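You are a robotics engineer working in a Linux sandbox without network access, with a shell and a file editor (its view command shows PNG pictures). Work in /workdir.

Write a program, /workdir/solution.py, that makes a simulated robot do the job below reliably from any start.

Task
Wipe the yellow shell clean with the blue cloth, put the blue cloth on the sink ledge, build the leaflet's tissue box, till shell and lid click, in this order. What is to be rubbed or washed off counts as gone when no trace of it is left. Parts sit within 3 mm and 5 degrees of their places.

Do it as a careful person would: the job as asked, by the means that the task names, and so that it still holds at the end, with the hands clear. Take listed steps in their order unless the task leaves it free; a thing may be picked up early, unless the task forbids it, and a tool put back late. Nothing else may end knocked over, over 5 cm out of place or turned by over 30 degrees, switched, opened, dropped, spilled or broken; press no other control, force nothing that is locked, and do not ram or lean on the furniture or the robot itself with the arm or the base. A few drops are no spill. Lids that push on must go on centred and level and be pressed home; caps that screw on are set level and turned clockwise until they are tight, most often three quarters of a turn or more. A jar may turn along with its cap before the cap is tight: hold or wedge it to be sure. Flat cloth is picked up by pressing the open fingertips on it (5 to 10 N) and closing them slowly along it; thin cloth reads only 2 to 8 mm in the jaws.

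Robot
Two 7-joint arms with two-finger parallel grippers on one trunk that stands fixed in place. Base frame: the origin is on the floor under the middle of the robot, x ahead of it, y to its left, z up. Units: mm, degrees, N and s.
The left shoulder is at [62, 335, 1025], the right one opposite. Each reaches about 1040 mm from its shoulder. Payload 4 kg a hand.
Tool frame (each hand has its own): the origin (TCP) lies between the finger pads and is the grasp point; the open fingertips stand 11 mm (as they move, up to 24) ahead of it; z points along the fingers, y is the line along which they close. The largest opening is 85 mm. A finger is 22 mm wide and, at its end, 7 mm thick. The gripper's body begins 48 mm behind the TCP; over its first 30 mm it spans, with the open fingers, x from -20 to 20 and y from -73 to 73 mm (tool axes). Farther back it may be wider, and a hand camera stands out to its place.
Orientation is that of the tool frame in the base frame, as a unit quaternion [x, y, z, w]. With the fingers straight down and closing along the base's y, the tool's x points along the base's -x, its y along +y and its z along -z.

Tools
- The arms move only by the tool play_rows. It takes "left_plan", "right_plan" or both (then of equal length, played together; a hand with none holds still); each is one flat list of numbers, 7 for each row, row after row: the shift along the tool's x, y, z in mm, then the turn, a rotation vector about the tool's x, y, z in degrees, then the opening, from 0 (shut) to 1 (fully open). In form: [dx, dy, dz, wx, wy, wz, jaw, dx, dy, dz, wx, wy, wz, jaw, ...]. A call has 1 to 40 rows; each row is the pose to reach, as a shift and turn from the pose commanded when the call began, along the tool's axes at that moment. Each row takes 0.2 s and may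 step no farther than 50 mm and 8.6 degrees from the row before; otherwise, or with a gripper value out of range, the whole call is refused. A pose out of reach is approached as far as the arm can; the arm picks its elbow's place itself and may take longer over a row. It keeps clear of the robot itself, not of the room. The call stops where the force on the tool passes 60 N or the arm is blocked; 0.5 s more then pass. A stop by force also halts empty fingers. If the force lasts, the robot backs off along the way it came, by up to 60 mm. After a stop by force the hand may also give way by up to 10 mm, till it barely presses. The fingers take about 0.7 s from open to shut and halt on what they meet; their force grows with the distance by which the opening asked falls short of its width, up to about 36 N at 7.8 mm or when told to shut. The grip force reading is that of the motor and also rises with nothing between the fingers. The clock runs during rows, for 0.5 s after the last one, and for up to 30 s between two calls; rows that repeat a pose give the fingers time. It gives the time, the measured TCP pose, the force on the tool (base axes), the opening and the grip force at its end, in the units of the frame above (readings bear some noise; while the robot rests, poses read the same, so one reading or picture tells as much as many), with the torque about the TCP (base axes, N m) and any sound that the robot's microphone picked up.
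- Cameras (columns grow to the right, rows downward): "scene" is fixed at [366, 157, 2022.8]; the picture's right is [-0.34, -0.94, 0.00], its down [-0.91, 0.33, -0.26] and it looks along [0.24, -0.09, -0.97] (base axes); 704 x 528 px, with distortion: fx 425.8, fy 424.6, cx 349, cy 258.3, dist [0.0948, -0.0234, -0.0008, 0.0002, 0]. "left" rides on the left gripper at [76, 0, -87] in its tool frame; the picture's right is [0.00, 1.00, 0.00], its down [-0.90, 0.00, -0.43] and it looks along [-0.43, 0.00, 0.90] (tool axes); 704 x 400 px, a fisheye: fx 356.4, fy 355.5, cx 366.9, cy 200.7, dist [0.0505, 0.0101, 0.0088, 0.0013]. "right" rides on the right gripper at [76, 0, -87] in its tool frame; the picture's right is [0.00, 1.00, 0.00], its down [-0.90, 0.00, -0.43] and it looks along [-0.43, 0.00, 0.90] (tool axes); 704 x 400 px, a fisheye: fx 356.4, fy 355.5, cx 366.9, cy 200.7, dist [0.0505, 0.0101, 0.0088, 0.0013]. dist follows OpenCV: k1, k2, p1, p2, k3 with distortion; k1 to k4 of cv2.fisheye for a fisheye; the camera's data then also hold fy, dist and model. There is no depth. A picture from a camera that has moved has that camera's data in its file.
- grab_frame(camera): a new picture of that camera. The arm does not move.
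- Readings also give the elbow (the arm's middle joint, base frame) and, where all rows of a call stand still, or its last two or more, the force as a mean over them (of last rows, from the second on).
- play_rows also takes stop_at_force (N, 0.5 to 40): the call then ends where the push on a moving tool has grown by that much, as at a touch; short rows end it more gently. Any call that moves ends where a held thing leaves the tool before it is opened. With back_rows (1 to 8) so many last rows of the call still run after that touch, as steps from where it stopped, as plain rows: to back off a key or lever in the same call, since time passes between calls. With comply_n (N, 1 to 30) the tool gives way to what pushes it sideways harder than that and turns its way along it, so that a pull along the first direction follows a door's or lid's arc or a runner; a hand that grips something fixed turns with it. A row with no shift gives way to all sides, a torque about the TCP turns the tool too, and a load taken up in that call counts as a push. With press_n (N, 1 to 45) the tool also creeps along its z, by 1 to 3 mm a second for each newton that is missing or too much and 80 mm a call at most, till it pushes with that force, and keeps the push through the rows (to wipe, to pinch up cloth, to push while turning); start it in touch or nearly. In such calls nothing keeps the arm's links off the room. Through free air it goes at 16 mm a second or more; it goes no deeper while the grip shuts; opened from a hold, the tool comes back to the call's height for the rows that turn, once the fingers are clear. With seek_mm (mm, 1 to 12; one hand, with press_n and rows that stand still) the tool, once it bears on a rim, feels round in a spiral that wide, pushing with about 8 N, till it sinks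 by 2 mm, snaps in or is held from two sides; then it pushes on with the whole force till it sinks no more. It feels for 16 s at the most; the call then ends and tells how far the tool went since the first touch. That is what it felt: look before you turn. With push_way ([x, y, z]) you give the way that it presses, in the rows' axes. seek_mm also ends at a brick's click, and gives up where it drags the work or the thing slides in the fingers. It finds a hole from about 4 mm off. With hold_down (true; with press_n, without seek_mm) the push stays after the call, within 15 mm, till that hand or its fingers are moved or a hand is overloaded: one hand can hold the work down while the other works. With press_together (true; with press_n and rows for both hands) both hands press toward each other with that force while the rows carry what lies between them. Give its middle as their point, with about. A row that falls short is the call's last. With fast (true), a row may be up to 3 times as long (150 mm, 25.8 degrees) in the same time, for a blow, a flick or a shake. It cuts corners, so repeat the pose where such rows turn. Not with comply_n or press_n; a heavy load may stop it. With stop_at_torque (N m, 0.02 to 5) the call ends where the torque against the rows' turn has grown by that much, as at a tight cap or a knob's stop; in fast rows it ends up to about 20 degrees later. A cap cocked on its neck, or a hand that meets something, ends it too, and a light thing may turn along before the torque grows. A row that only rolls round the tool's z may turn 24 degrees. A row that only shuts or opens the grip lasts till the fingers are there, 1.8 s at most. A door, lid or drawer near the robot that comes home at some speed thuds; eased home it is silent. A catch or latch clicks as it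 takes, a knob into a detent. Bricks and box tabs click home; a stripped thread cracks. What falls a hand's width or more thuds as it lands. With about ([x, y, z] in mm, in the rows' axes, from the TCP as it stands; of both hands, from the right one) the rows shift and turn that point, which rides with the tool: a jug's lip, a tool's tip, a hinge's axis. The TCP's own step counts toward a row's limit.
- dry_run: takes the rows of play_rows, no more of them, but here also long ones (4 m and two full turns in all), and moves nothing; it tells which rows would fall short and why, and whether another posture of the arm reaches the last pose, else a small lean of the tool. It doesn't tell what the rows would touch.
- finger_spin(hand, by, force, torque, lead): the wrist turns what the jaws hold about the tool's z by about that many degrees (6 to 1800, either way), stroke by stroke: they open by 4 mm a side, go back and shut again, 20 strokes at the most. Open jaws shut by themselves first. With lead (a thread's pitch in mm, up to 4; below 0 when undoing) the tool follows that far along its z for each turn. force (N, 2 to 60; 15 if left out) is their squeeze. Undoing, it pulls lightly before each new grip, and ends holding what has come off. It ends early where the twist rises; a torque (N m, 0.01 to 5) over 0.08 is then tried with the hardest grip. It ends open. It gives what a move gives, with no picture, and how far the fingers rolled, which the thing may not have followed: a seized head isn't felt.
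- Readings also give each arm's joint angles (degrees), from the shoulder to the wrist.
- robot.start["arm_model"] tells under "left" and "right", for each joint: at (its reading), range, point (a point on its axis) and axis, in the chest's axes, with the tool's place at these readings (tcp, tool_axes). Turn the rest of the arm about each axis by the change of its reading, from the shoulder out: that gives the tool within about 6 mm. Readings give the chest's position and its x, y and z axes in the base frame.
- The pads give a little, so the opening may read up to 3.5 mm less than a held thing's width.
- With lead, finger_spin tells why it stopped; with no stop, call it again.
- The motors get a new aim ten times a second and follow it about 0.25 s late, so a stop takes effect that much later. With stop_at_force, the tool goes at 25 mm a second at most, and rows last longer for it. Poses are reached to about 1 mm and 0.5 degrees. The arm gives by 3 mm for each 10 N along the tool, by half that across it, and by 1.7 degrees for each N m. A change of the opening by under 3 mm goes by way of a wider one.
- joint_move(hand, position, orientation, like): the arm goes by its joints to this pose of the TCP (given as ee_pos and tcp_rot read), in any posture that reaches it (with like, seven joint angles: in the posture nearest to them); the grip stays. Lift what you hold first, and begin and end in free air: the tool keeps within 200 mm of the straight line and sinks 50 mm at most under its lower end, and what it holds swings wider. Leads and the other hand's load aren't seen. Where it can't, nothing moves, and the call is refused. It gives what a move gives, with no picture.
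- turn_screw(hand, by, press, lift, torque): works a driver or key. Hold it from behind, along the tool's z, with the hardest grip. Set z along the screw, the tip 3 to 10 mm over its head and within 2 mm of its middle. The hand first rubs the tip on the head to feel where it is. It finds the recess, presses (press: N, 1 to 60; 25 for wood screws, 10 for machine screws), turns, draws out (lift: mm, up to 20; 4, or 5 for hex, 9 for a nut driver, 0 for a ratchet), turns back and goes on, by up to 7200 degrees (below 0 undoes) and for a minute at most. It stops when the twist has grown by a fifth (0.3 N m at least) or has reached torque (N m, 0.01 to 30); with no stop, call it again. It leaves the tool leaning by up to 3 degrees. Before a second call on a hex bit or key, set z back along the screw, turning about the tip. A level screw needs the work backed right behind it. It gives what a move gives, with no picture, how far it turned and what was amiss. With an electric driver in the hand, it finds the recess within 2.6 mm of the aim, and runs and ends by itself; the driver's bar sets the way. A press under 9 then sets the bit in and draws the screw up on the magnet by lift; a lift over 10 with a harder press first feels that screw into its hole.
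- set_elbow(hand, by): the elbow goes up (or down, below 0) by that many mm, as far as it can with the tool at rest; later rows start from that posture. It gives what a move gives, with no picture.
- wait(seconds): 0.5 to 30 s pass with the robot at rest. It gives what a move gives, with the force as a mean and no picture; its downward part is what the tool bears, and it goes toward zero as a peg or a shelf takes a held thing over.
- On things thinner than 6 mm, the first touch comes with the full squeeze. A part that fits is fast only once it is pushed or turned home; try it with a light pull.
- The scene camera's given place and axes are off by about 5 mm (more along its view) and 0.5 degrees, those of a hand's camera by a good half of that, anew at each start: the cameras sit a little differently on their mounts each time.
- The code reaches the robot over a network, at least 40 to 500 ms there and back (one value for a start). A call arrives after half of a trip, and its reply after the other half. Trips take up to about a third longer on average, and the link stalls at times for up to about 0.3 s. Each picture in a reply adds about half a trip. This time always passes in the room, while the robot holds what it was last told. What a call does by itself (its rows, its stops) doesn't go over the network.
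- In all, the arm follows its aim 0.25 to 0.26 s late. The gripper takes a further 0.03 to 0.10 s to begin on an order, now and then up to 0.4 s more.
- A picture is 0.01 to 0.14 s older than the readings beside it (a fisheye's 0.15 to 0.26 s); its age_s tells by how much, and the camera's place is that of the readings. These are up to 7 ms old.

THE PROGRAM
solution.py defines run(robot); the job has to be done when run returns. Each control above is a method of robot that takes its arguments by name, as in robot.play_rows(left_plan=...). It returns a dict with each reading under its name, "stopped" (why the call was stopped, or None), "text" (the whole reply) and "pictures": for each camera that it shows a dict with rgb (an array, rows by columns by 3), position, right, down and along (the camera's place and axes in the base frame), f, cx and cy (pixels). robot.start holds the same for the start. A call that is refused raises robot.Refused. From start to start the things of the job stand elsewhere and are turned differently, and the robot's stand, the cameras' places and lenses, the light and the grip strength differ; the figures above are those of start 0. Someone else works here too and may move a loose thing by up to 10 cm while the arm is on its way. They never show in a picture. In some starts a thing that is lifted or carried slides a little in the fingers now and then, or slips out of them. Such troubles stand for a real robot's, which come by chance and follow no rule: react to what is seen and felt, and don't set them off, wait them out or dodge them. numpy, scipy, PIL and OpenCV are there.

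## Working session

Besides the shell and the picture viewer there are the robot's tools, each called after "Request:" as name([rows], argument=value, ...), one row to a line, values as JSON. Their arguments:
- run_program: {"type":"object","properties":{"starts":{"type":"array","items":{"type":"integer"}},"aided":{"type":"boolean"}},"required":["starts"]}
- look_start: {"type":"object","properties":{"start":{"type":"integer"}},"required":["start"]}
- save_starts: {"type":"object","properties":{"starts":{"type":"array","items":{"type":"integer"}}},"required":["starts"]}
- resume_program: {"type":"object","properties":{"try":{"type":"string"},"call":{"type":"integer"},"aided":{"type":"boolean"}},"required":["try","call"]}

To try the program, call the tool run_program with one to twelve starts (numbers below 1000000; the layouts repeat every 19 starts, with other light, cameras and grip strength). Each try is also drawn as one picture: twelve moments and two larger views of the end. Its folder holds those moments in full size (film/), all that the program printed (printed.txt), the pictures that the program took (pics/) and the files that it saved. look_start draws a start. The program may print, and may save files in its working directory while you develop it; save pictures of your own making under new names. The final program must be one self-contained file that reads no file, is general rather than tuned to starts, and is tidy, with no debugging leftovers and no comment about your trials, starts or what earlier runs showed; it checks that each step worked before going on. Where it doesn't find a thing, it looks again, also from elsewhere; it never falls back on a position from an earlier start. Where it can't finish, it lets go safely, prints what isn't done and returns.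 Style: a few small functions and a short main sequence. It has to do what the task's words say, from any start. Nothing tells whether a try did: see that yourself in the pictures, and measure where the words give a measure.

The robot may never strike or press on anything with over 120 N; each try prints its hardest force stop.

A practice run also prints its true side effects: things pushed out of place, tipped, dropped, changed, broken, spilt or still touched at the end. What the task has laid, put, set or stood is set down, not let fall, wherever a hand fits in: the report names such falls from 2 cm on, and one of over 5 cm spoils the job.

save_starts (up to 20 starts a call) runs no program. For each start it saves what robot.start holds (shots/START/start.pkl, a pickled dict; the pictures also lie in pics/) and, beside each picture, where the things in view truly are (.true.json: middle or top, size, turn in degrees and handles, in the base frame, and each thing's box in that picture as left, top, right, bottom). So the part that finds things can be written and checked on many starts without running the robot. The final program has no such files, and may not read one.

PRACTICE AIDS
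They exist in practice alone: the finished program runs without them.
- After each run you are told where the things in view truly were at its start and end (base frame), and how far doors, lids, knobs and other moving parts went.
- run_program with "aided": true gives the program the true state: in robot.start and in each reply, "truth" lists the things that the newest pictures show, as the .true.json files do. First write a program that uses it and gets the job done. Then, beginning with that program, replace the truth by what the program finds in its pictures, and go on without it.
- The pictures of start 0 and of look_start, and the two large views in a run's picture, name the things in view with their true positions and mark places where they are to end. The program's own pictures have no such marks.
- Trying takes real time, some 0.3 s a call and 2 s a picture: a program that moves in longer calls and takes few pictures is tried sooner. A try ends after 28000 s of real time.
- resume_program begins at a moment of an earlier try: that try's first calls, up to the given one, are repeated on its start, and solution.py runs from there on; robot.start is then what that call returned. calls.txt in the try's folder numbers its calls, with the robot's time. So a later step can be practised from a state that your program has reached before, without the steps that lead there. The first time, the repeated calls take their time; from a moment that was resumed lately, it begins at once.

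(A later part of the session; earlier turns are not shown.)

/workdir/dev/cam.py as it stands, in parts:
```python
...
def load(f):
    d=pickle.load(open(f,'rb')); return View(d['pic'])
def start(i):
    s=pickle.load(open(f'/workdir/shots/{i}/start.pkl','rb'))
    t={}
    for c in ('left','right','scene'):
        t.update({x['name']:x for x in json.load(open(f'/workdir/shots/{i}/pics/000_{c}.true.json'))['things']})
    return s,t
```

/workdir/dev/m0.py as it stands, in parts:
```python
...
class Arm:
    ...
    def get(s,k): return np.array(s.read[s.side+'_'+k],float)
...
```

View /workdir/v/a.png

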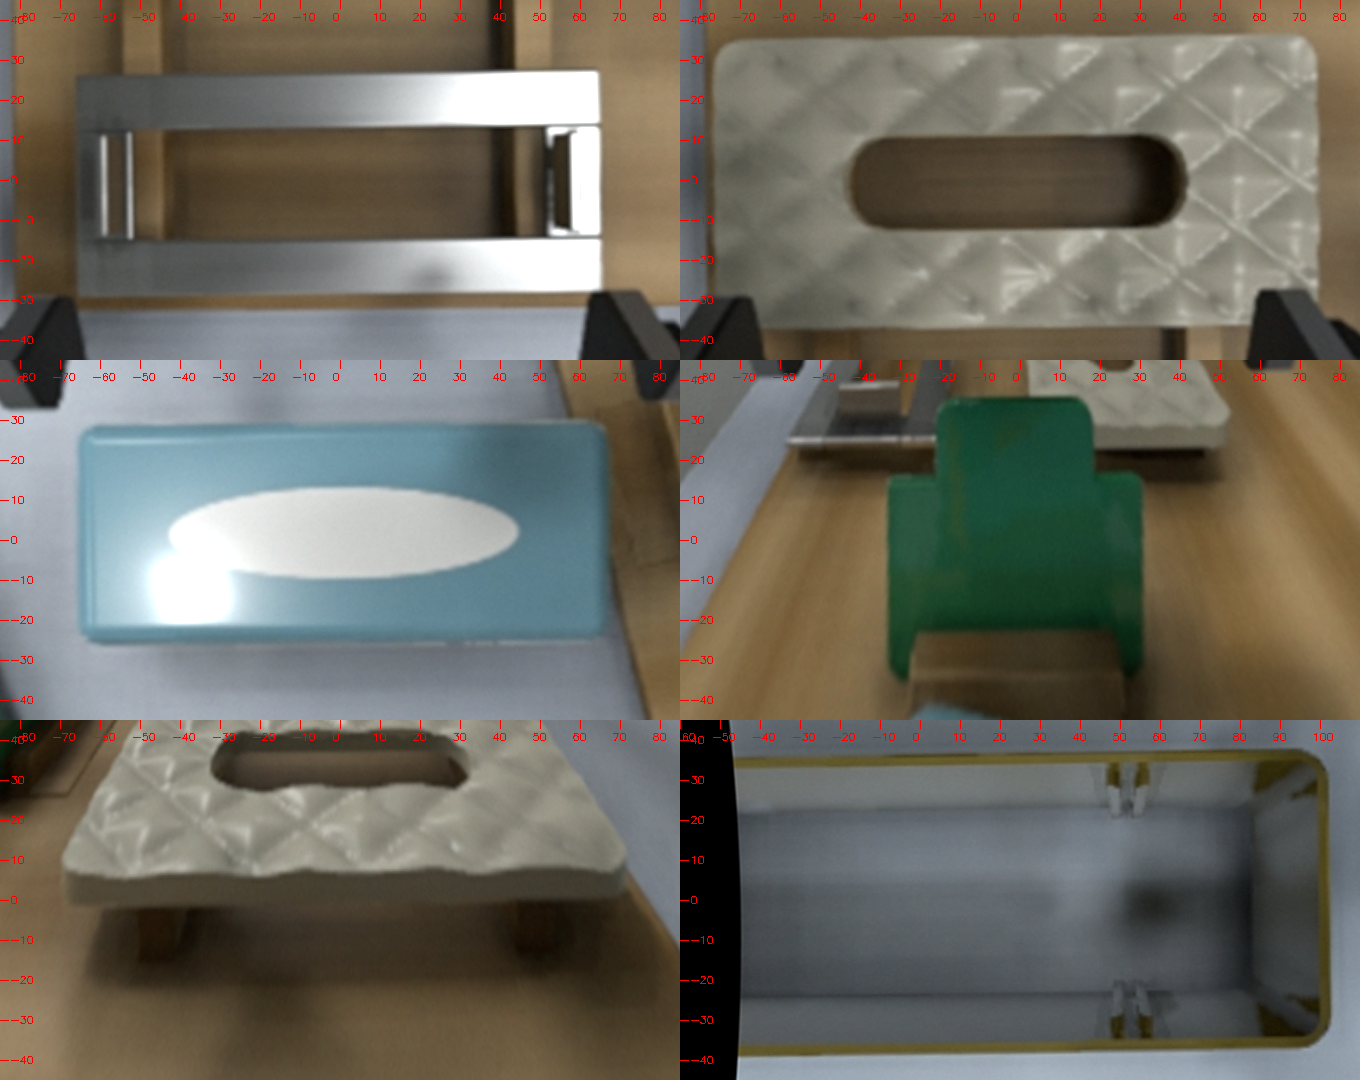

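```bash
cd /workdir; ls; ls dev runs; cat dev/m0.py; cat dev/kin.py
```

```text
dev
pics
runs
shots
solution.py
start0
v
dev:
cam.py
crops.py
e1.py
e2.py
e3.py
e4.py
e5.py
fit0.py
fit1.py
fit2.py
kin.py
lib0.py
lib1.py
m0.py
mont.py
ov.py

runs:
002_start0
003_start9
004_start11
004_start15
004_start9
005_start9
006_start10
006_start9
import pickle, time
import cv2
import numpy as np
from scipy.spatial.transform import Rotation
np.set_printoptions(suppress=True,linewidth=200)

def shift(x=0.0, y=0.0, z=0.0):
    T = np.eye(4); T[:3, 3] = x, y, z
    return T
def turn(x=0.0, y=0.0, z=0.0):
    T = np.eye(4); T[:3, :3] = cv2.Rodrigues(np.radians([x, y, z]))[0]
    return T
def rotvec(T):
    return Rotation.from_matrix(T[:3, :3]).as_rotvec(degrees=True)
inv = np.linalg.inv
DOWN = np.diag([1.0, -1.0, -1.0, 1.0])
def at(x,y,z,yaw=0): return shift(x,y,z)@turn(z=yaw)
def tip(w): return float(np.interp(w,[0,17,35,51,68,85],[24.2,24.3,23.1,20.6,16.8,11]))

class Arm:
    def __init__(s,robot,side):
        s.robot=robot; s.side=side; s.read=robot.start; s.jaw=min(1,s.read[side+'_grip_width']/85); s.kin=Kin(robot.start,side)
        if s.read[side+'_finger_force']>10: s.jaw=0
    def get(s,k): return np.array(s.read[s.side+'_'+k],float)
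    @property
    def pose(s):
        T=shift(*s.get('ee_pos')); T[:3,:3]=Rotation.from_quat(s.get('tcp_rot')).as_matrix(); return T
    def play(s,rows,**o):
        s.read=s.robot.play_rows(**{s.side+'_plan':[float(v) for r in rows for v in r]},**o)
        for l in s.read['text'].split('\n'):
            if (':' not in l[:45] and 'allow a turn' not in l) or 'sound' in l or 'heard' in l or 'stopped' in l: print('      >',l[:150])
        return s.read['stopped']
    def follow(s,goals,step=40,swing=8,still=0,**o):
        A=s.pose; path=[]
        for B in goals:
            w=rotvec(inv(A)@B); d=B[:3,3]-A[:3,3]
            n=int(max(np.linalg.norm(d)/step,np.linalg.norm(w)/swing))+1
            path+=[shift(*(d*i/n))@A@turn(*(w*i/n)) for i in range(1,n+1)]; A=B
        path+=[A]*still; ref=s.pose
        for i in range(0,len(path),40):
            part=path[i:i+40]
            if s.play([[*(inv(ref)@T)[:3,3],*rotvec(inv(ref)@T),s.jaw] for T in part],**o): return s.read['stopped']
            ref=part[-1]
    def move(s,T,**o): return s.follow([T],**o)
    def by(s,x=0,y=0,z=0,**o): return s.follow([shift(x,y,z)@s.pose],**o)
    def wait(s,t=.6): s.read=s.robot.wait(seconds=t)
    def grip(s,w,n=1,**o):
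        s.jaw=w/85; s.play([[0,0,0,0,0,0,s.jaw]]*n,**o); return float(s.get('grip_width'))
    def swing(s,T):
        q,ok=s.kin.ik(T[:3,3],T[:3,:3]); assert ok
        s.read=s.robot.joint_move(hand=s.side,position=T[:3,3].tolist(),orientation=Rotation.from_matrix(T[:3,:3]).as_quat().tolist(),like=q.tolist())
    def settle(s,T,tol=.5,n=6):
        for i in range(n):
            d=T[:3,3]-s.pose[:3,3]; w=rotvec(T@inv(s.pose))
            if np.linalg.norm(d[:2])+abs(w[2])*1.5<tol and abs(d[2])<1.5 and np.abs(w).max()<.5: break
            P=s.pose; G=turn(*(w*.7))@P; G[:3,3]=P[:3,3]+.7*d; s.move(G,still=3)
        return i
    def show(s,tag):
        print(tag,'t',s.read['time_s'],s.get('ee_pos'),rotvec(s.pose@DOWN).round(1),'F',s.get('wrist_force'),'M',s.get('moment'),'w',s.get('grip_width'),s.get('finger_force'),'J',s.get('joint angles').round())
    def snap(s,name,cam=None):
        s.wait(); cam=cam or s.side
        r=s.robot.grab_frame(camera=cam); pic=r['pictures'][cam]; s.truth={x['name']:x for x in r.get('truth',[])}
        pickle.dump({'pic':dict(pic),'truth':r.get('truth'),'read':{k:v for k,v in s.read.items() if k not in('pictures','truth')}},open(name+'.pkl','wb'))
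        cv2.imwrite(name+'.png',pic['rgb'][...,::-1])
Rot=Rotation
class Kin:
    def __init__(s,start,h):
        m=start['arm_model'][h]; s.h=h
        C=np.array(start['chest axes'],float).T; c=np.array(start['chest position'],float)
        s.q0=np.array(m['at']); s.lim=np.array(m['range'])
        s.pt=np.array(m['point'])@C.T+c; s.ax=np.array(m['axis'])@C.T; s.ax/=np.linalg.norm(s.ax,axis=1)[:,None]
        s.p0=C@np.array(m['tcp'])+c; s.R0=C@np.array(m['tool_axes']).T
        s.sign=1 if h=='left' else -1
        s.sh=np.array([s.pt[0][0],s.pt[0][1],s.pt[1][2]])
    def fk(s,q):
        R=np.eye(3); t=np.zeros(3); P=[];A=[]
        for i in range(7):
            P.append(R@s.pt[i]+t); A.append(R@s.ax[i])
            r=cv2.Rodrigues(s.ax[i]*np.radians(q[i]-s.q0[i]))[0]
            t=t+R@(s.pt[i]-r@s.pt[i]); R=R@r
        return R@s.p0+t,R@s.R0,np.array(P),np.array(A)
    def ik(s,p,R,q=None):
        if q is None:
            w=np.array(p)-309.5*R[:,2]-s.sh; hd=np.degrees(np.arctan2(w[1],w[0]))
            q=np.array([-s.sign*hd,35,0,65,0,80,0.])
            Rq=s.fk(q)[1]; M=Rq.T@R
            q[6]=s.sign*np.degrees(np.arctan2(M[1,0]-M[0,1],M[0,0]+M[1,1]))
        q=np.array(q,float)
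        for it in range(60):
            pp,RR,P,A=s.fk(q)
            e=np.r_[(p-pp)/300,Rot.from_matrix(R@RR.T).as_rotvec()]
            J=np.vstack([np.cross(A,pp-P).T/300,A.T]); J[:,2]=0
            if np.abs(e).max()<1e-3: break
            q+=np.clip(np.degrees(J.T@np.linalg.solve(J@J.T+2e-4*np.eye(6),e)),-12,12)
            q=np.clip(q,s.lim[:,0],s.lim[:,1])
        return q,np.abs(e).max()<3e-3
```

```bash
cd /workdir; cat dev/e5.py; cat dev/cam.py; cat dev/fit0.py; nproc; free -g
```

```text
def run(robot):
    L,R=Arm(robot,'left'),Arm(robot,'right'); t0=time.time()
    T={x['name']:x for x in robot.start['truth']}
    c=T['yellow shell']; S=at(*c['centre'][:2],850,c['yaw']); C=T['blue cloth']['centre']
    air=c['centre'][1]<-50
    R.swing(at(C[0],C[1],1050)@DOWN)
    g=shift(0,34.7,58)@DOWN; G=S@g
    L.swing(shift(z=110)@G); L.grip(24); L.move(shift(z=50)@G,still=2); L.move(G,step=10); L.show('at'); L.grip(0); L.show('pinch')
    R.grip(51); R.move(at(C[0],C[1],895)@DOWN); R.by(z=-45,step=3,stop_at_force=3); R.show('touch')
    R.play([[0,0,0,0,0,0,j] for j in np.r_[.6,.6,np.linspace(.6,0,10),0,0]],press_n=8); R.jaw=0; R.show('cloth')
    R.by(z=190,step=30); print('wall',time.time()-t0)
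    if air:
        L.by(z=110,step=25); S=shift(520,0,1050)@turn(x=-55)@shift(0,36,-39); L.move(S@g); L.show('air'); L.snap('l0')
        def W(x,z,gap): return S@shift(x,-36-gap,z)@turn(x=90)@turn(z=90)@DOWN@shift(z=-24)
        R.move(shift(z=30)@W(0,38,130)); R.move(W(0,38,120))
    else:
        def W(x,z,gap,tilt=60): return S@shift(x,-36-gap,z)@turn(x=tilt)@turn(z=90)@DOWN@shift(z=-24)
        R.move(W(0,160,120)); R.move(W(0,45,110),step=25)
    R.snap('w0'); R.show('ready')
    R.move(W(0,38,35),step=15)
    R.move(W(0,38,-5),step=4,stop_at_force=5); R.wait(); R.show('touch'); R.snap('w1'); R.snap('w1s','scene')
    q=(inv(S)@R.pose@shift(z=24))[:3,3]; print(q,'wall',time.time()-t0); gap=-36-q[1]
    n=(R.pose[:3,:3].T@S[:3,1]).tolist()
    for k in range(2):
        q=(inv(S)@R.pose@shift(z=24))[:3,3]; gap=-36-q[1]
        R.follow([W(x,z,gap) for x,z in ((-50,38),(-50,26),(50,26),(50,46),(-50,46),(0,38))],step=15,press_n=6,push_way=n); R.show('wiped'); L.wait(); L.show('  L')
        print((inv(S)@R.pose@shift(z=24))[:3,3],'wall',time.time()-t0)
        R.move(W(0,38,110)); R.move(W(80,38,130)); R.snap('w%d'%(k+2)); print(R.truth.get('yellow shell'))
        if k==0: R.move(W(0,38,110)); R.move(W(0,38,35),step=15); R.move(W(0,38,-5),step=4,stop_at_force=5)
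    R.snap('l1','left')
import numpy as np, cv2, pickle, json
from scipy.spatial.transform import Rotation as Rot
class View:
    def __init__(s,pic):
        s.rgb=pic['rgb']; s.p=np.array(pic['position'],float)
        R=np.array([pic['right'],pic['down'],pic['along']],float).T
        u,_,v=np.linalg.svd(R); s.R=u@v
        s.f=np.array([pic['f'],pic.get('fy',pic['f'])]); s.c=np.array([pic['cx'],pic['cy']]); s.k=np.array(pic['dist'],float); s.fish=pic['model']=='fisheye'
    def px(s,P):
        q=(np.asarray(P,float)-s.p)@s.R
        if s.fish:
            r=np.hypot(q[...,0],q[...,1])+1e-9; t=np.arctan2(r,q[...,2]); t2=t*t
            d=t*(1+t2*(s.k[0]+t2*(s.k[1]+t2*(s.k[2]+t2*s.k[3]))))
            return q[...,:2]*(d/r)[...,None]*s.f+s.c
        x=q[...,:2]/np.maximum(q[...,2:],1); r2=np.minimum((x*x).sum(-1),2.5); k=s.k
        g=1+r2*(k[0]+r2*(k[1]+r2*k[4])); xy=x[...,0]*x[...,1]
        return np.stack([x[...,0]*g+2*k[2]*xy+k[3]*(r2+2*x[...,0]**2),x[...,1]*g+k[2]*(r2+2*x[...,1]**2)+2*k[3]*xy],-1)*s.f+s.c
    def ray(s,uv):
        uv=np.asarray(uv,float).reshape(-1,1,2); K=np.array([[s.f[0],0,s.c[0]],[0,s.f[1],s.c[1]],[0,0,1]])
        x=(cv2.fisheye.undistortPoints(uv,K,s.k) if s.fish else cv2.undistortPoints(uv,K,s.k))[:,0]
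        d=np.c_[x,np.ones(len(x))]@s.R.T
        return d/np.linalg.norm(d,axis=1)[:,None]
    def on(s,uv,z):
        d=s.ray(uv); return s.p+d*((z-s.p[2])/d[:,2])[:,None]
    def plane(s,o,a,b,ra,rb,res):
        A,B=np.meshgrid(np.arange(ra[0],ra[1],res),np.arange(rb[0],rb[1],res))
        uv=s.px(np.array(o)+A[...,None]*np.array(a)+B[...,None]*np.array(b)).astype(np.float32)
        return cv2.remap(s.rgb,uv[...,0],uv[...,1],cv2.INTER_CUBIC)
def load(f):
    d=pickle.load(open(f,'rb')); return View(d['pic'])
def start(i):
    s=pickle.load(open(f'/workdir/shots/{i}/start.pkl','rb'))
    t={}
    for c in ('left','right','scene'):
        t.update({x['name']:x for x in json.load(open(f'/workdir/shots/{i}/pics/000_{c}.true.json'))['things']})
    return s,t
from cam import *
from scipy.optimize import least_squares
from scipy.ndimage import map_coordinates, gaussian_filter
def rz(a): return Rot.from_euler('z',a,degrees=True).as_matrix()
def rrect(L,W,r,z,n=(40,14,3),c=(0,0)):
    P=[];N=[]
    for k in range(4):
        a,b=(L/2,W/2) if k%2==0 else (W/2,L/2); m=n[1] if k%2==0 else n[0]
        R=rz(90*k)
        for t in np.linspace(-1,1,m): P.append(R@[a,t*(b-r),z]); N.append(R@[1,0,0])
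        for t in (np.arange(n[2])+.5)/max(n[2],1)*np.pi/2:
            P.append(R@[a-r+r*np.cos(t),b-r+r*np.sin(t),z]); N.append(R@[np.cos(t),np.sin(t),0])
    return np.array(P)+[c[0],c[1],0],np.array(N)
def corr(v,e):
    w=View.__new__(View); w.__dict__=dict(v.__dict__); w.p=v.p+v.R@e[:3]; w.R=v.R@Rot.from_rotvec(np.radians(e[3:])).as_matrix(); return w
def fingers(v):
    m=(v.rgb.max(2)<45); m[:235]=0
    m=cv2.morphologyEx(m.astype(np.uint8),cv2.MORPH_OPEN,np.ones((5,5)))
    m=np.zeros(m.shape,np.uint8)
    cv2.fillPoly(m,[np.array([[210,238],[262,238],[262,310],[225,400],[40,400],[85,320],[160,305]]),np.array([[470,238],[520,238],[570,305],[640,320],[690,400],[510,400],[470,310]])],1)
    return m
def edges(v,F,P,N,rng,mask):
    T=np.cross([0,0,1],N); u=v.px(P); t=v.px(P+T*.3)-u; t/=np.linalg.norm(t,axis=1)[:,None]
    n=np.c_[t[:,1],-t[:,0]]; n*=np.sign(((v.px(P+N*.3)-u)*n).sum(1))[:,None]
    s=np.arange(-rng-1,rng+1.01,.25); pts=u[:,None]+s[None,:,None]*n[:,None]
    prof=sum(map_coordinates(F,[pts[...,1]+k*t[:,None,1],pts[...,0]+k*t[:,None,0]],order=3,mode='nearest') for k in(-1,0,1))/3
    g=prof[:,:-4]-prof[:,4:]; s=s[2:-2]; i=np.clip(g.argmax(1),1,len(s)-2); r=np.arange(len(P))
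    a,b,c=g[r,i-1],g[r,i],g[r,i+1]; d=s[i]+.25*np.clip(.5*(a-c)/np.minimum(a-2*b+c,-1e-9),-1,1)
    q=u+d[:,None]*n; ok=(q[:,0]>3)&(q[:,0]<700)&(q[:,1]>3)&(q[:,1]<396)
    ok[ok]&=mask[q[ok,1].astype(int),q[ok,0].astype(int)]==0
    ok&=b>0.3*np.median(b[ok]) if ok.any() else ok
    return q,n,ok
if __name__=='__main__':
  D='/workdir/runs/003_start9/'
  for kind,names,x0 in (('base',['sv_l','bs0','bs1','bs2','bs3','bs4','bs5'],[511,101,-173,209,81,8,18]),('shell',['sv_r','sh0','sh1','sh2','sh3','sh4'],[493,-109,-75,200,72,6,78])):
    V=[load(D+n+'.pkl') for n in names]
    x=np.r_[x0,np.zeros(6)].astype(float)
    def feat(v):
        I=v.rgb.astype(float)
        return gaussian_filter(-I[...,0]+.3*I[...,1] if kind=='base' else -I[...,2]+.3*I[...,0],.5)
    F=[feat(v) for v in V]
    def model(x):
        P,N=rrect(x[3],x[4],x[5],x[6]); R=rz(x[2]); return P@R.T+[x[0],x[1],850],N@R.T
    for rng in (12,8,4,2,2):
        P,N=model(x); O=[]
        for v,f in zip(V,F):
            w=corr(v,x[7:]); q,n,ok=edges(w,f,P,N,rng,fingers(v)); ok&=((w.p-P)*N).sum(1)<0
            O.append((q,n,ok))
        def res(x,split=False):
            P,N=model(x); r=[((corr(v,x[7:]).px(P)-q)*n).sum(1)[ok] for v,(q,n,ok) in zip(V,O)]
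            return r if split else np.r_[np.concatenate(r),x[7:10]/10,x[10:]/1]
        x=least_squares(res,x,loss='cauchy',f_scale=max(.3,rng/6)).x
    print(kind,x.round(2)); print([(len(r),round(float(np.median(np.abs(r))),2)) for r in res(x,True)])
    np.save(D+kind+'.npy',x)
    for v,(q,n,ok),nm in zip(V,O,names):
        def r1(y):
            P,N=model(np.r_[y,x[3:]]); return ((corr(v,x[7:]).px(P)-q)*n).sum(1)[ok]
        print('  ',nm,(least_squares(r1,x[:3],loss='cauchy',f_scale=.3).x-x[:3]).round(2))
2
               total        used        free      shared  buff/cache   available
Mem:               3           0           3           0           0           3
Swap:              0           0           0
```

View /workdir/start0/pics/000_scene.png

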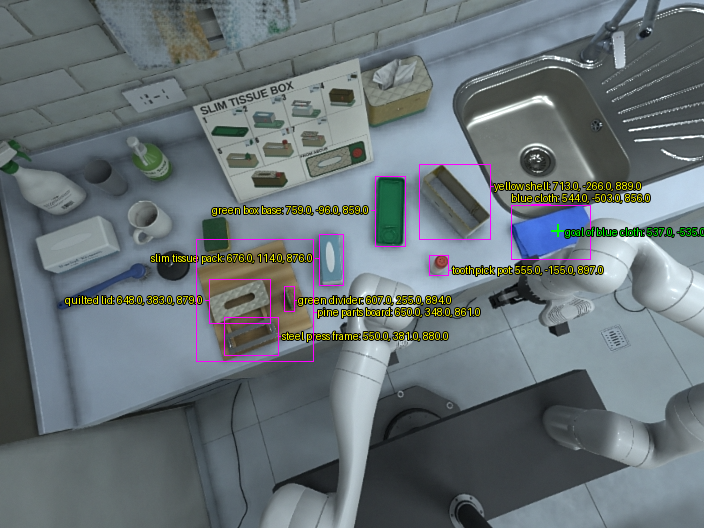

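```bash
cd /workdir; ls v runs/002_start0 runs/003_start9 runs/004_start9; cat dev/mont.py; python3 -c "
import json
for x in json.load(open('shots/0/pics/000_scene.true.json'))['things']: print(x)
"
```

```text
runs/002_start0:
base_b.pkl
base_b.png
base_top.pkl
base_top.png
board.pkl
board.png
calls.txt
cloth.pkl
cloth.png
div.pkl
div.png
div2.pkl
div2.png
film
film.png
frame.pkl
frame.png
frame2.pkl
frame2.png
leaf.pkl
leaf.png
lid.pkl
lid.png
pics
printed.txt
shell_a.pkl
shell_a.png
shell_b.pkl
shell_b.png
shell_c.pkl
shell_c.png
shell_top.pkl
shell_top.png
shell_top2.pkl
shell_top2.png
solution.py

runs/003_start9:
base.npy
bs0.pkl
bs0.png
bs1.pkl
bs1.png
bs2.pkl
bs2.png
bs3.pkl
bs3.png
bs4.pkl
bs4.png
bs5.pkl
bs5.png
c_left.pkl
c_left.png
c_right.pkl
c_right.png
c_scene.pkl
c_scene.png
calls.txt
dv0.pkl
dv0.png
film
film.png
fr0.pkl
fr0.png
fr1.pkl
fr1.png
jaw0.pkl
jaw0.png
jaw10.pkl
jaw10.png
jaw2.pkl
jaw2.png
jaw4.pkl
jaw4.png
jaw6.pkl
jaw6.png
jaw8.pkl
jaw8.png
ld0.pkl
ld0.png
ld1.pkl
ld1.png
ld2.pkl
ld2.png
pics
pk0.pkl
pk0.png
pot0.pkl
pot0.png
printed.txt
scene.pkl
scene.png
sh0.pkl
sh0.png
sh1.pkl
sh1.png
sh2.pkl
sh2.png
sh3.pkl
sh3.png
sh4.pkl
sh4.png
shell.npy
solution.py
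sv_l.pkl
sv_l.png
sv_r.pkl
sv_r.png

runs/004_start9:
a0.pkl
a0.png
calls.txt
film
film.png
pics
printed.txt
q0.pkl
q0.png
q1.pkl
q1.png
q2.pkl
q2.png
q3.pkl
q3.png
q4.pkl
q4.png
q5.pkl
q5.png
solution.py
v0.pkl
v0.png
v1.pkl
v1.png
v2.pkl
v2.png
v3.pkl
v3.png
v4.pkl
v4.png
w0.pkl
w0.png
w1.pkl
w1.png
w2.pkl
w2.png
w3.pkl
w3.png
w4.pkl
w4.png
w5.pkl
w5.png

v:
a.png
b.png
base.png
c.png
leaf0.png
m0.png
m12.png
m16.png
m4.png
m8.png
shell.png
import sys, cv2, numpy as np
def mont(files,out,cols=2,scale=1.0,flip=False,crop=None,gain=1.0):
    ims=[]
    for f in files:
        im=cv2.imread(f)
        if crop: im=im[crop[1]:crop[3],crop[0]:crop[2]]
        if flip: im=im[::-1,::-1]
        im=cv2.resize(im,None,fx=scale,fy=scale,interpolation=cv2.INTER_CUBIC if scale>1 else cv2.INTER_AREA)
        im=np.clip(im*gain,0,255).astype(np.uint8)
        cv2.putText(im,'/'.join(f.split('/')[-1:])[:-4],(4,16),0,0.55,(0,255,255),1)
        ims.append(im)
    h=max(i.shape[0] for i in ims); w=max(i.shape[1] for i in ims)
    rows=(len(ims)+cols-1)//cols
    W=np.zeros((rows*h,cols*w,3),np.uint8)
    for j,im in enumerate(ims): W[(j//cols)*h:(j//cols)*h+im.shape[0],(j%cols)*w:(j%cols)*w+im.shape[1]]=im
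    cv2.imwrite(out,W)
if __name__=='__main__':
    import argparse
    a=argparse.ArgumentParser(); a.add_argument('files',nargs='+'); a.add_argument('-o',default='/workdir/v/m.png'); a.add_argument('-c',type=int,default=2); a.add_argument('-s',type=float,default=1); a.add_argument('-f',action='store_true'); a.add_argument('-g',type=float,default=1); a.add_argument('--crop',type=int,nargs=4)
    a=a.parse_args(); mont(a.files,a.o,a.c,a.s,a.f,a.crop,a.g)
{'name': 'blue cloth', 'centre': [544.0, -503.0, 856.0], 'corners': [[602.0, -403.0, 863.0], [495.0, -390.0, 851.0], [489.0, -604.0, 859.0], [590.0, -607.0, 853.0]], 'top_z': 873.0, 'own_corners': [[495.0, -390.0, 851.0], [497.0, -408.0, 860.0], [511.0, -393.0, 857.0], [509.0, -398.0, 855.0]], 'lies_open': 0.27, 'box': [511, 205, 590, 259]}
{'name': 'yellow shell', 'centre': [713.0, -266.0, 889.0], 'size': [200.0, 72.0, 78.0], 'yaw': -162.0, 'tilt': 0, 'foot_top_z': [850.0, 928.0], 'box': [419, 164, 490, 239]}
{'name': 'sink ledge', 'top': [537.0, -535.0, 850.0], 'size': [370.0, 100.0], 'yaw': -90.0}
{'name': 'green box base', 'centre': [759.0, -96.0, 859.0], 'size': [209.0, 81.0, 18.0], 'yaw': 157.0, 'tilt': 0, 'foot_top_z': [850.0, 868.0], 'box': [375, 176, 405, 246]}
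{'name': 'slim tissue pack', 'centre': [676.0, 114.0, 876.0], 'size': [136.0, 57.0, 52.0], 'yaw': -15.0, 'tilt': 0, 'foot_top_z': [850.0, 902.0], 'box': [319, 234, 343, 285]}
{'name': 'steel press frame', 'centre': [550.0, 381.0, 880.0], 'size': [132.0, 56.0, 17.0], 'yaw': -89.0, 'tilt': 0, 'foot_top_z': [872.0, 889.0], 'box': [224, 317, 278, 355]}
{'name': 'green divider', 'centre': [607.0, 255.0, 894.0], 'size': [3.0, 65.0, 70.0], 'yaw': -89.0, 'tilt': 0, 'foot_top_z': [859.0, 929.0], 'box': [284, 286, 294, 311]}
{'name': 'toothpick pot', 'centre': [555.0, -155.0, 897.0], 'size': [34.0, 34.0, 94.0], 'yaw': -89.0, 'tilt': 0, 'foot_top_z': [850.0, 944.0], 'box': [429, 255, 448, 275]}
{'name': 'quilted lid', 'centre': [648.0, 383.0, 879.0], 'size': [150.0, 72.0, 14.0], 'yaw': -89.0, 'tilt': 0, 'foot_top_z': [872.0, 886.0], 'box': [209, 279, 270, 323]}
{'name': 'pine parts board', 'centre': [650.0, 348.0, 861.0], 'size': [250.0, 270.0, 23.0], 'yaw': -89.0, 'tilt': 0, 'foot_top_z': [850.0, 873.0], 'box': [196, 239, 313, 361]}
```

```bash
cd /workdir; python3 dev/mont.py runs/002_start0/{base_top,shell_top,lid,frame,div,div2}.png -o v/a.png -c 2
```

```text
(no output)
```

View /workdir/v/leaf0.png

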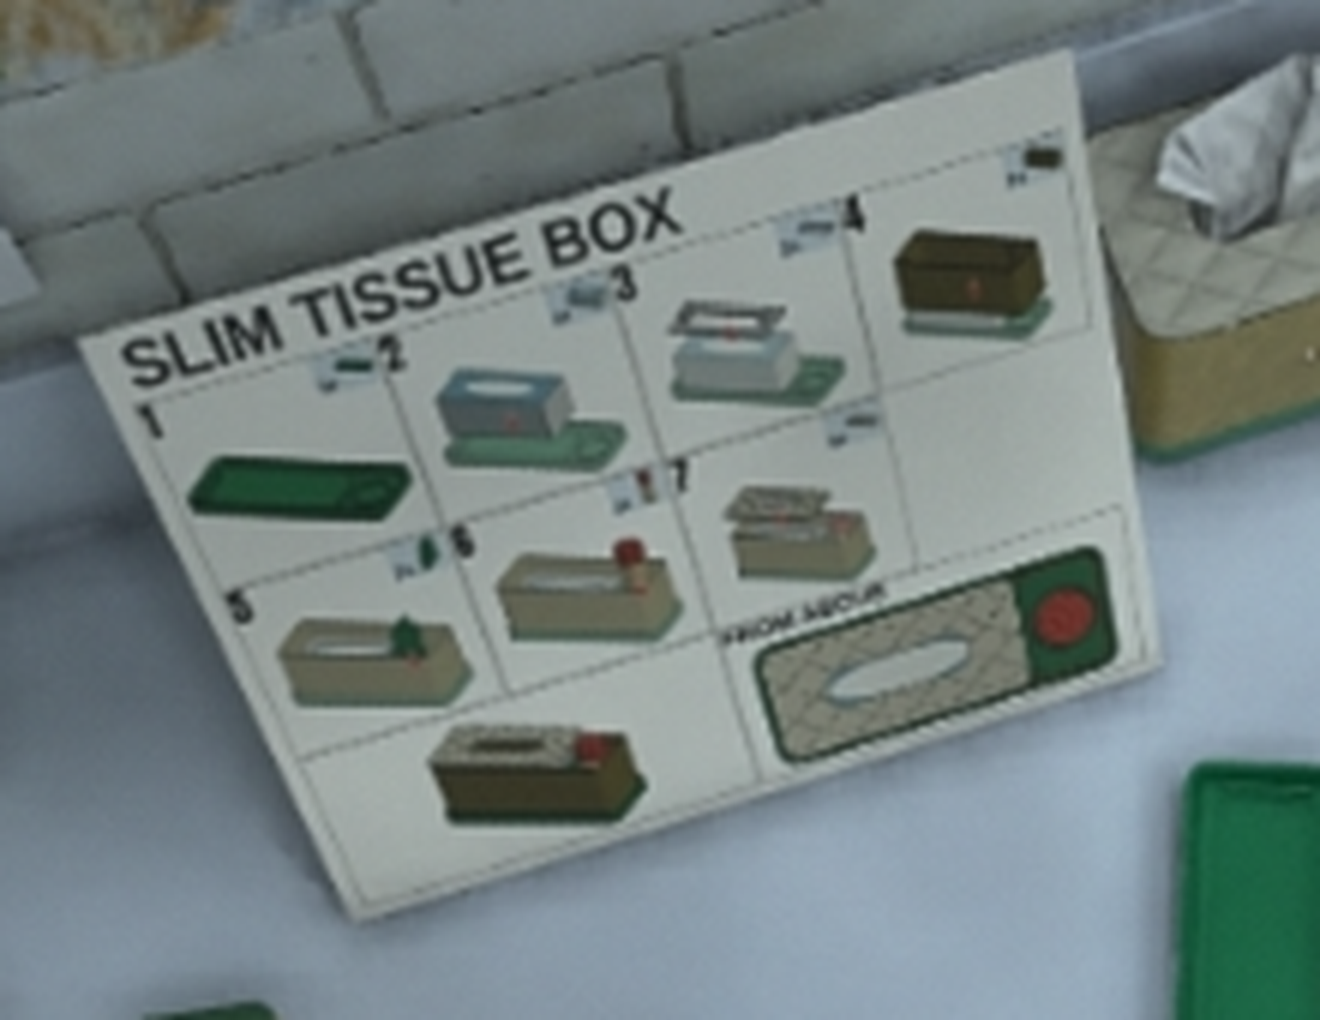

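View /workdir/v/a.png

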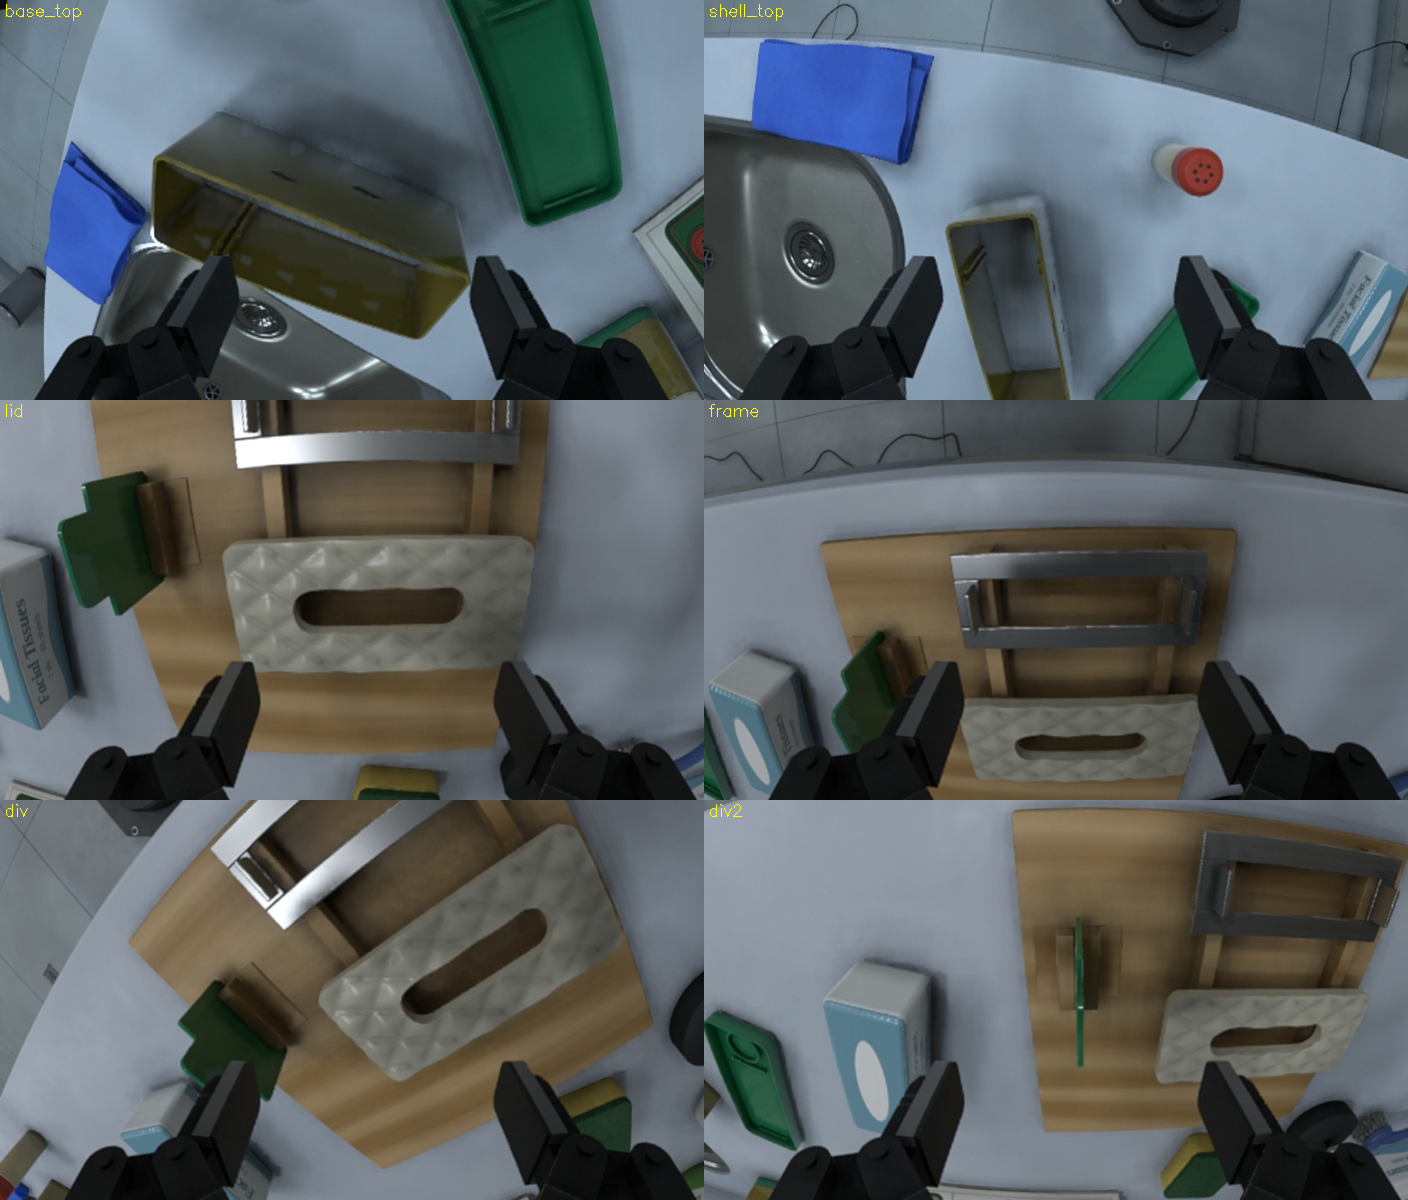

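```bash
cd /workdir/dev; python3 -c "
from cam import *
for i in range(19):
    s,t=start(i)
    def f(n):
        x=t.get(n)
        if not x: return '      -       '
        c=x.get('centre',x.get('top')); return '%4d %4d %4d'%(c[0],c[1],x.get('yaw',0))
    print('%2d'%i,' | '.join(n[0]+' '+f(n[1]) for n in (('S','yellow shell'),('B','green box base'),('K','slim tissue pack'),('P','toothpick pot'),('W','pine parts board'),('L','sink ledge'))))
"
```

```text
 0 S  713 -266 -162 | B  759  -96  157 | K  676  114  -15 | P  555 -155  -89 | W  650  348  -89 | L  537 -535  -90
 1 S  528 -256 -101 | B  733 -303  -91 | K  711   59 -118 | P  641 -300  -60 | W       -        | L  487 -585  -90
 2 S  493 -199   94 | B  737 -251   64 | K  535   71  125 | P  594  -80 -123 | W  547  298  -90 | L  437 -535  -90
 3 S  405 -165  -72 | B  609 -106   -6 | K  614  298    5 | P  618  -10  -28 | W  510  405  -90 | L  387 -485  -90
 4 S  468 -139  -83 | B  703  -44  174 | K  518  132  -33 | P  498   12  -65 | W       -        | L  437 -435  -90
 5 S  505 -138  -42 | B  686 -136   90 | K  582  121  160 | P  557   17 -178 | W  560  405  -90 | L  437 -485  -90
 6 S  671 -224 -164 | B  733   55  162 | K  810  340  -90 | P  665 -357  -80 | W       -        | L  587 -585  -90
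 7 S  552  -34   41 | B  692  187  -80 | K  493  213  139 | P  698    5 -110 | W  560  455  -90 | L  437 -435  -90
 8 S  567 -326 -106 | B  570   -6   53 | K  642  332  -91 | P  708 -316   48 | W  541  299  -91 | L  437 -585  -90
 9 S  493 -109  -75 | B  511  101 -173 | K  457  253   76 | P  623 -159  -17 | W       -        | L  387 -435  -90
10 S  495   -4  -86 | B  675  -60 -137 | K  690  150   64 | P  559 -233  -78 | W  594  390  -87 | L  487 -485  -90
11 S  445 -183   74 | B  563   34   -4 | K  609  217  -48 | P  566 -182  179 | W  510  455  -90 | L  387 -435  -90
12 S  512  -93  143 | B  429  189  -85 | K  616  297  138 | P  539  129  -17 | W  510  455  -90 | L  387 -435  -90
13 S  539   66   88 | B  705   62   43 | K  804  308  118 | P  709 -119  -28 | W  641  430  -90 | L  537 -435  -90
14 S  514 -117  100 | B  690  -37  111 | K  675  143   17 | P  474 -346 -176 | W  540  280  -90 | L  437 -585  -90
15 S  667 -236   72 | B  486 -109  114 | K  510  130   77 | P  496 -298 -155 | W  510  355  -90 | L  387 -535  -90
16 S  566 -107   85 | B  617  170  142 | K  646  536  -85 | P  435  104 -118 | W  549  492  -85 | L  437 -385  -90
17 S  589 -219   90 | B  602   24  -83 | K  721  233  -12 | P  696 -182 -131 | W  610  355  -90 | L  487 -535  -90
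18 S  627 -132   -7 | B  685   -3   12 | K  798  267  -29 | P  681  172 -151 | W  660  505  -90 | L  537 -385  -90
```

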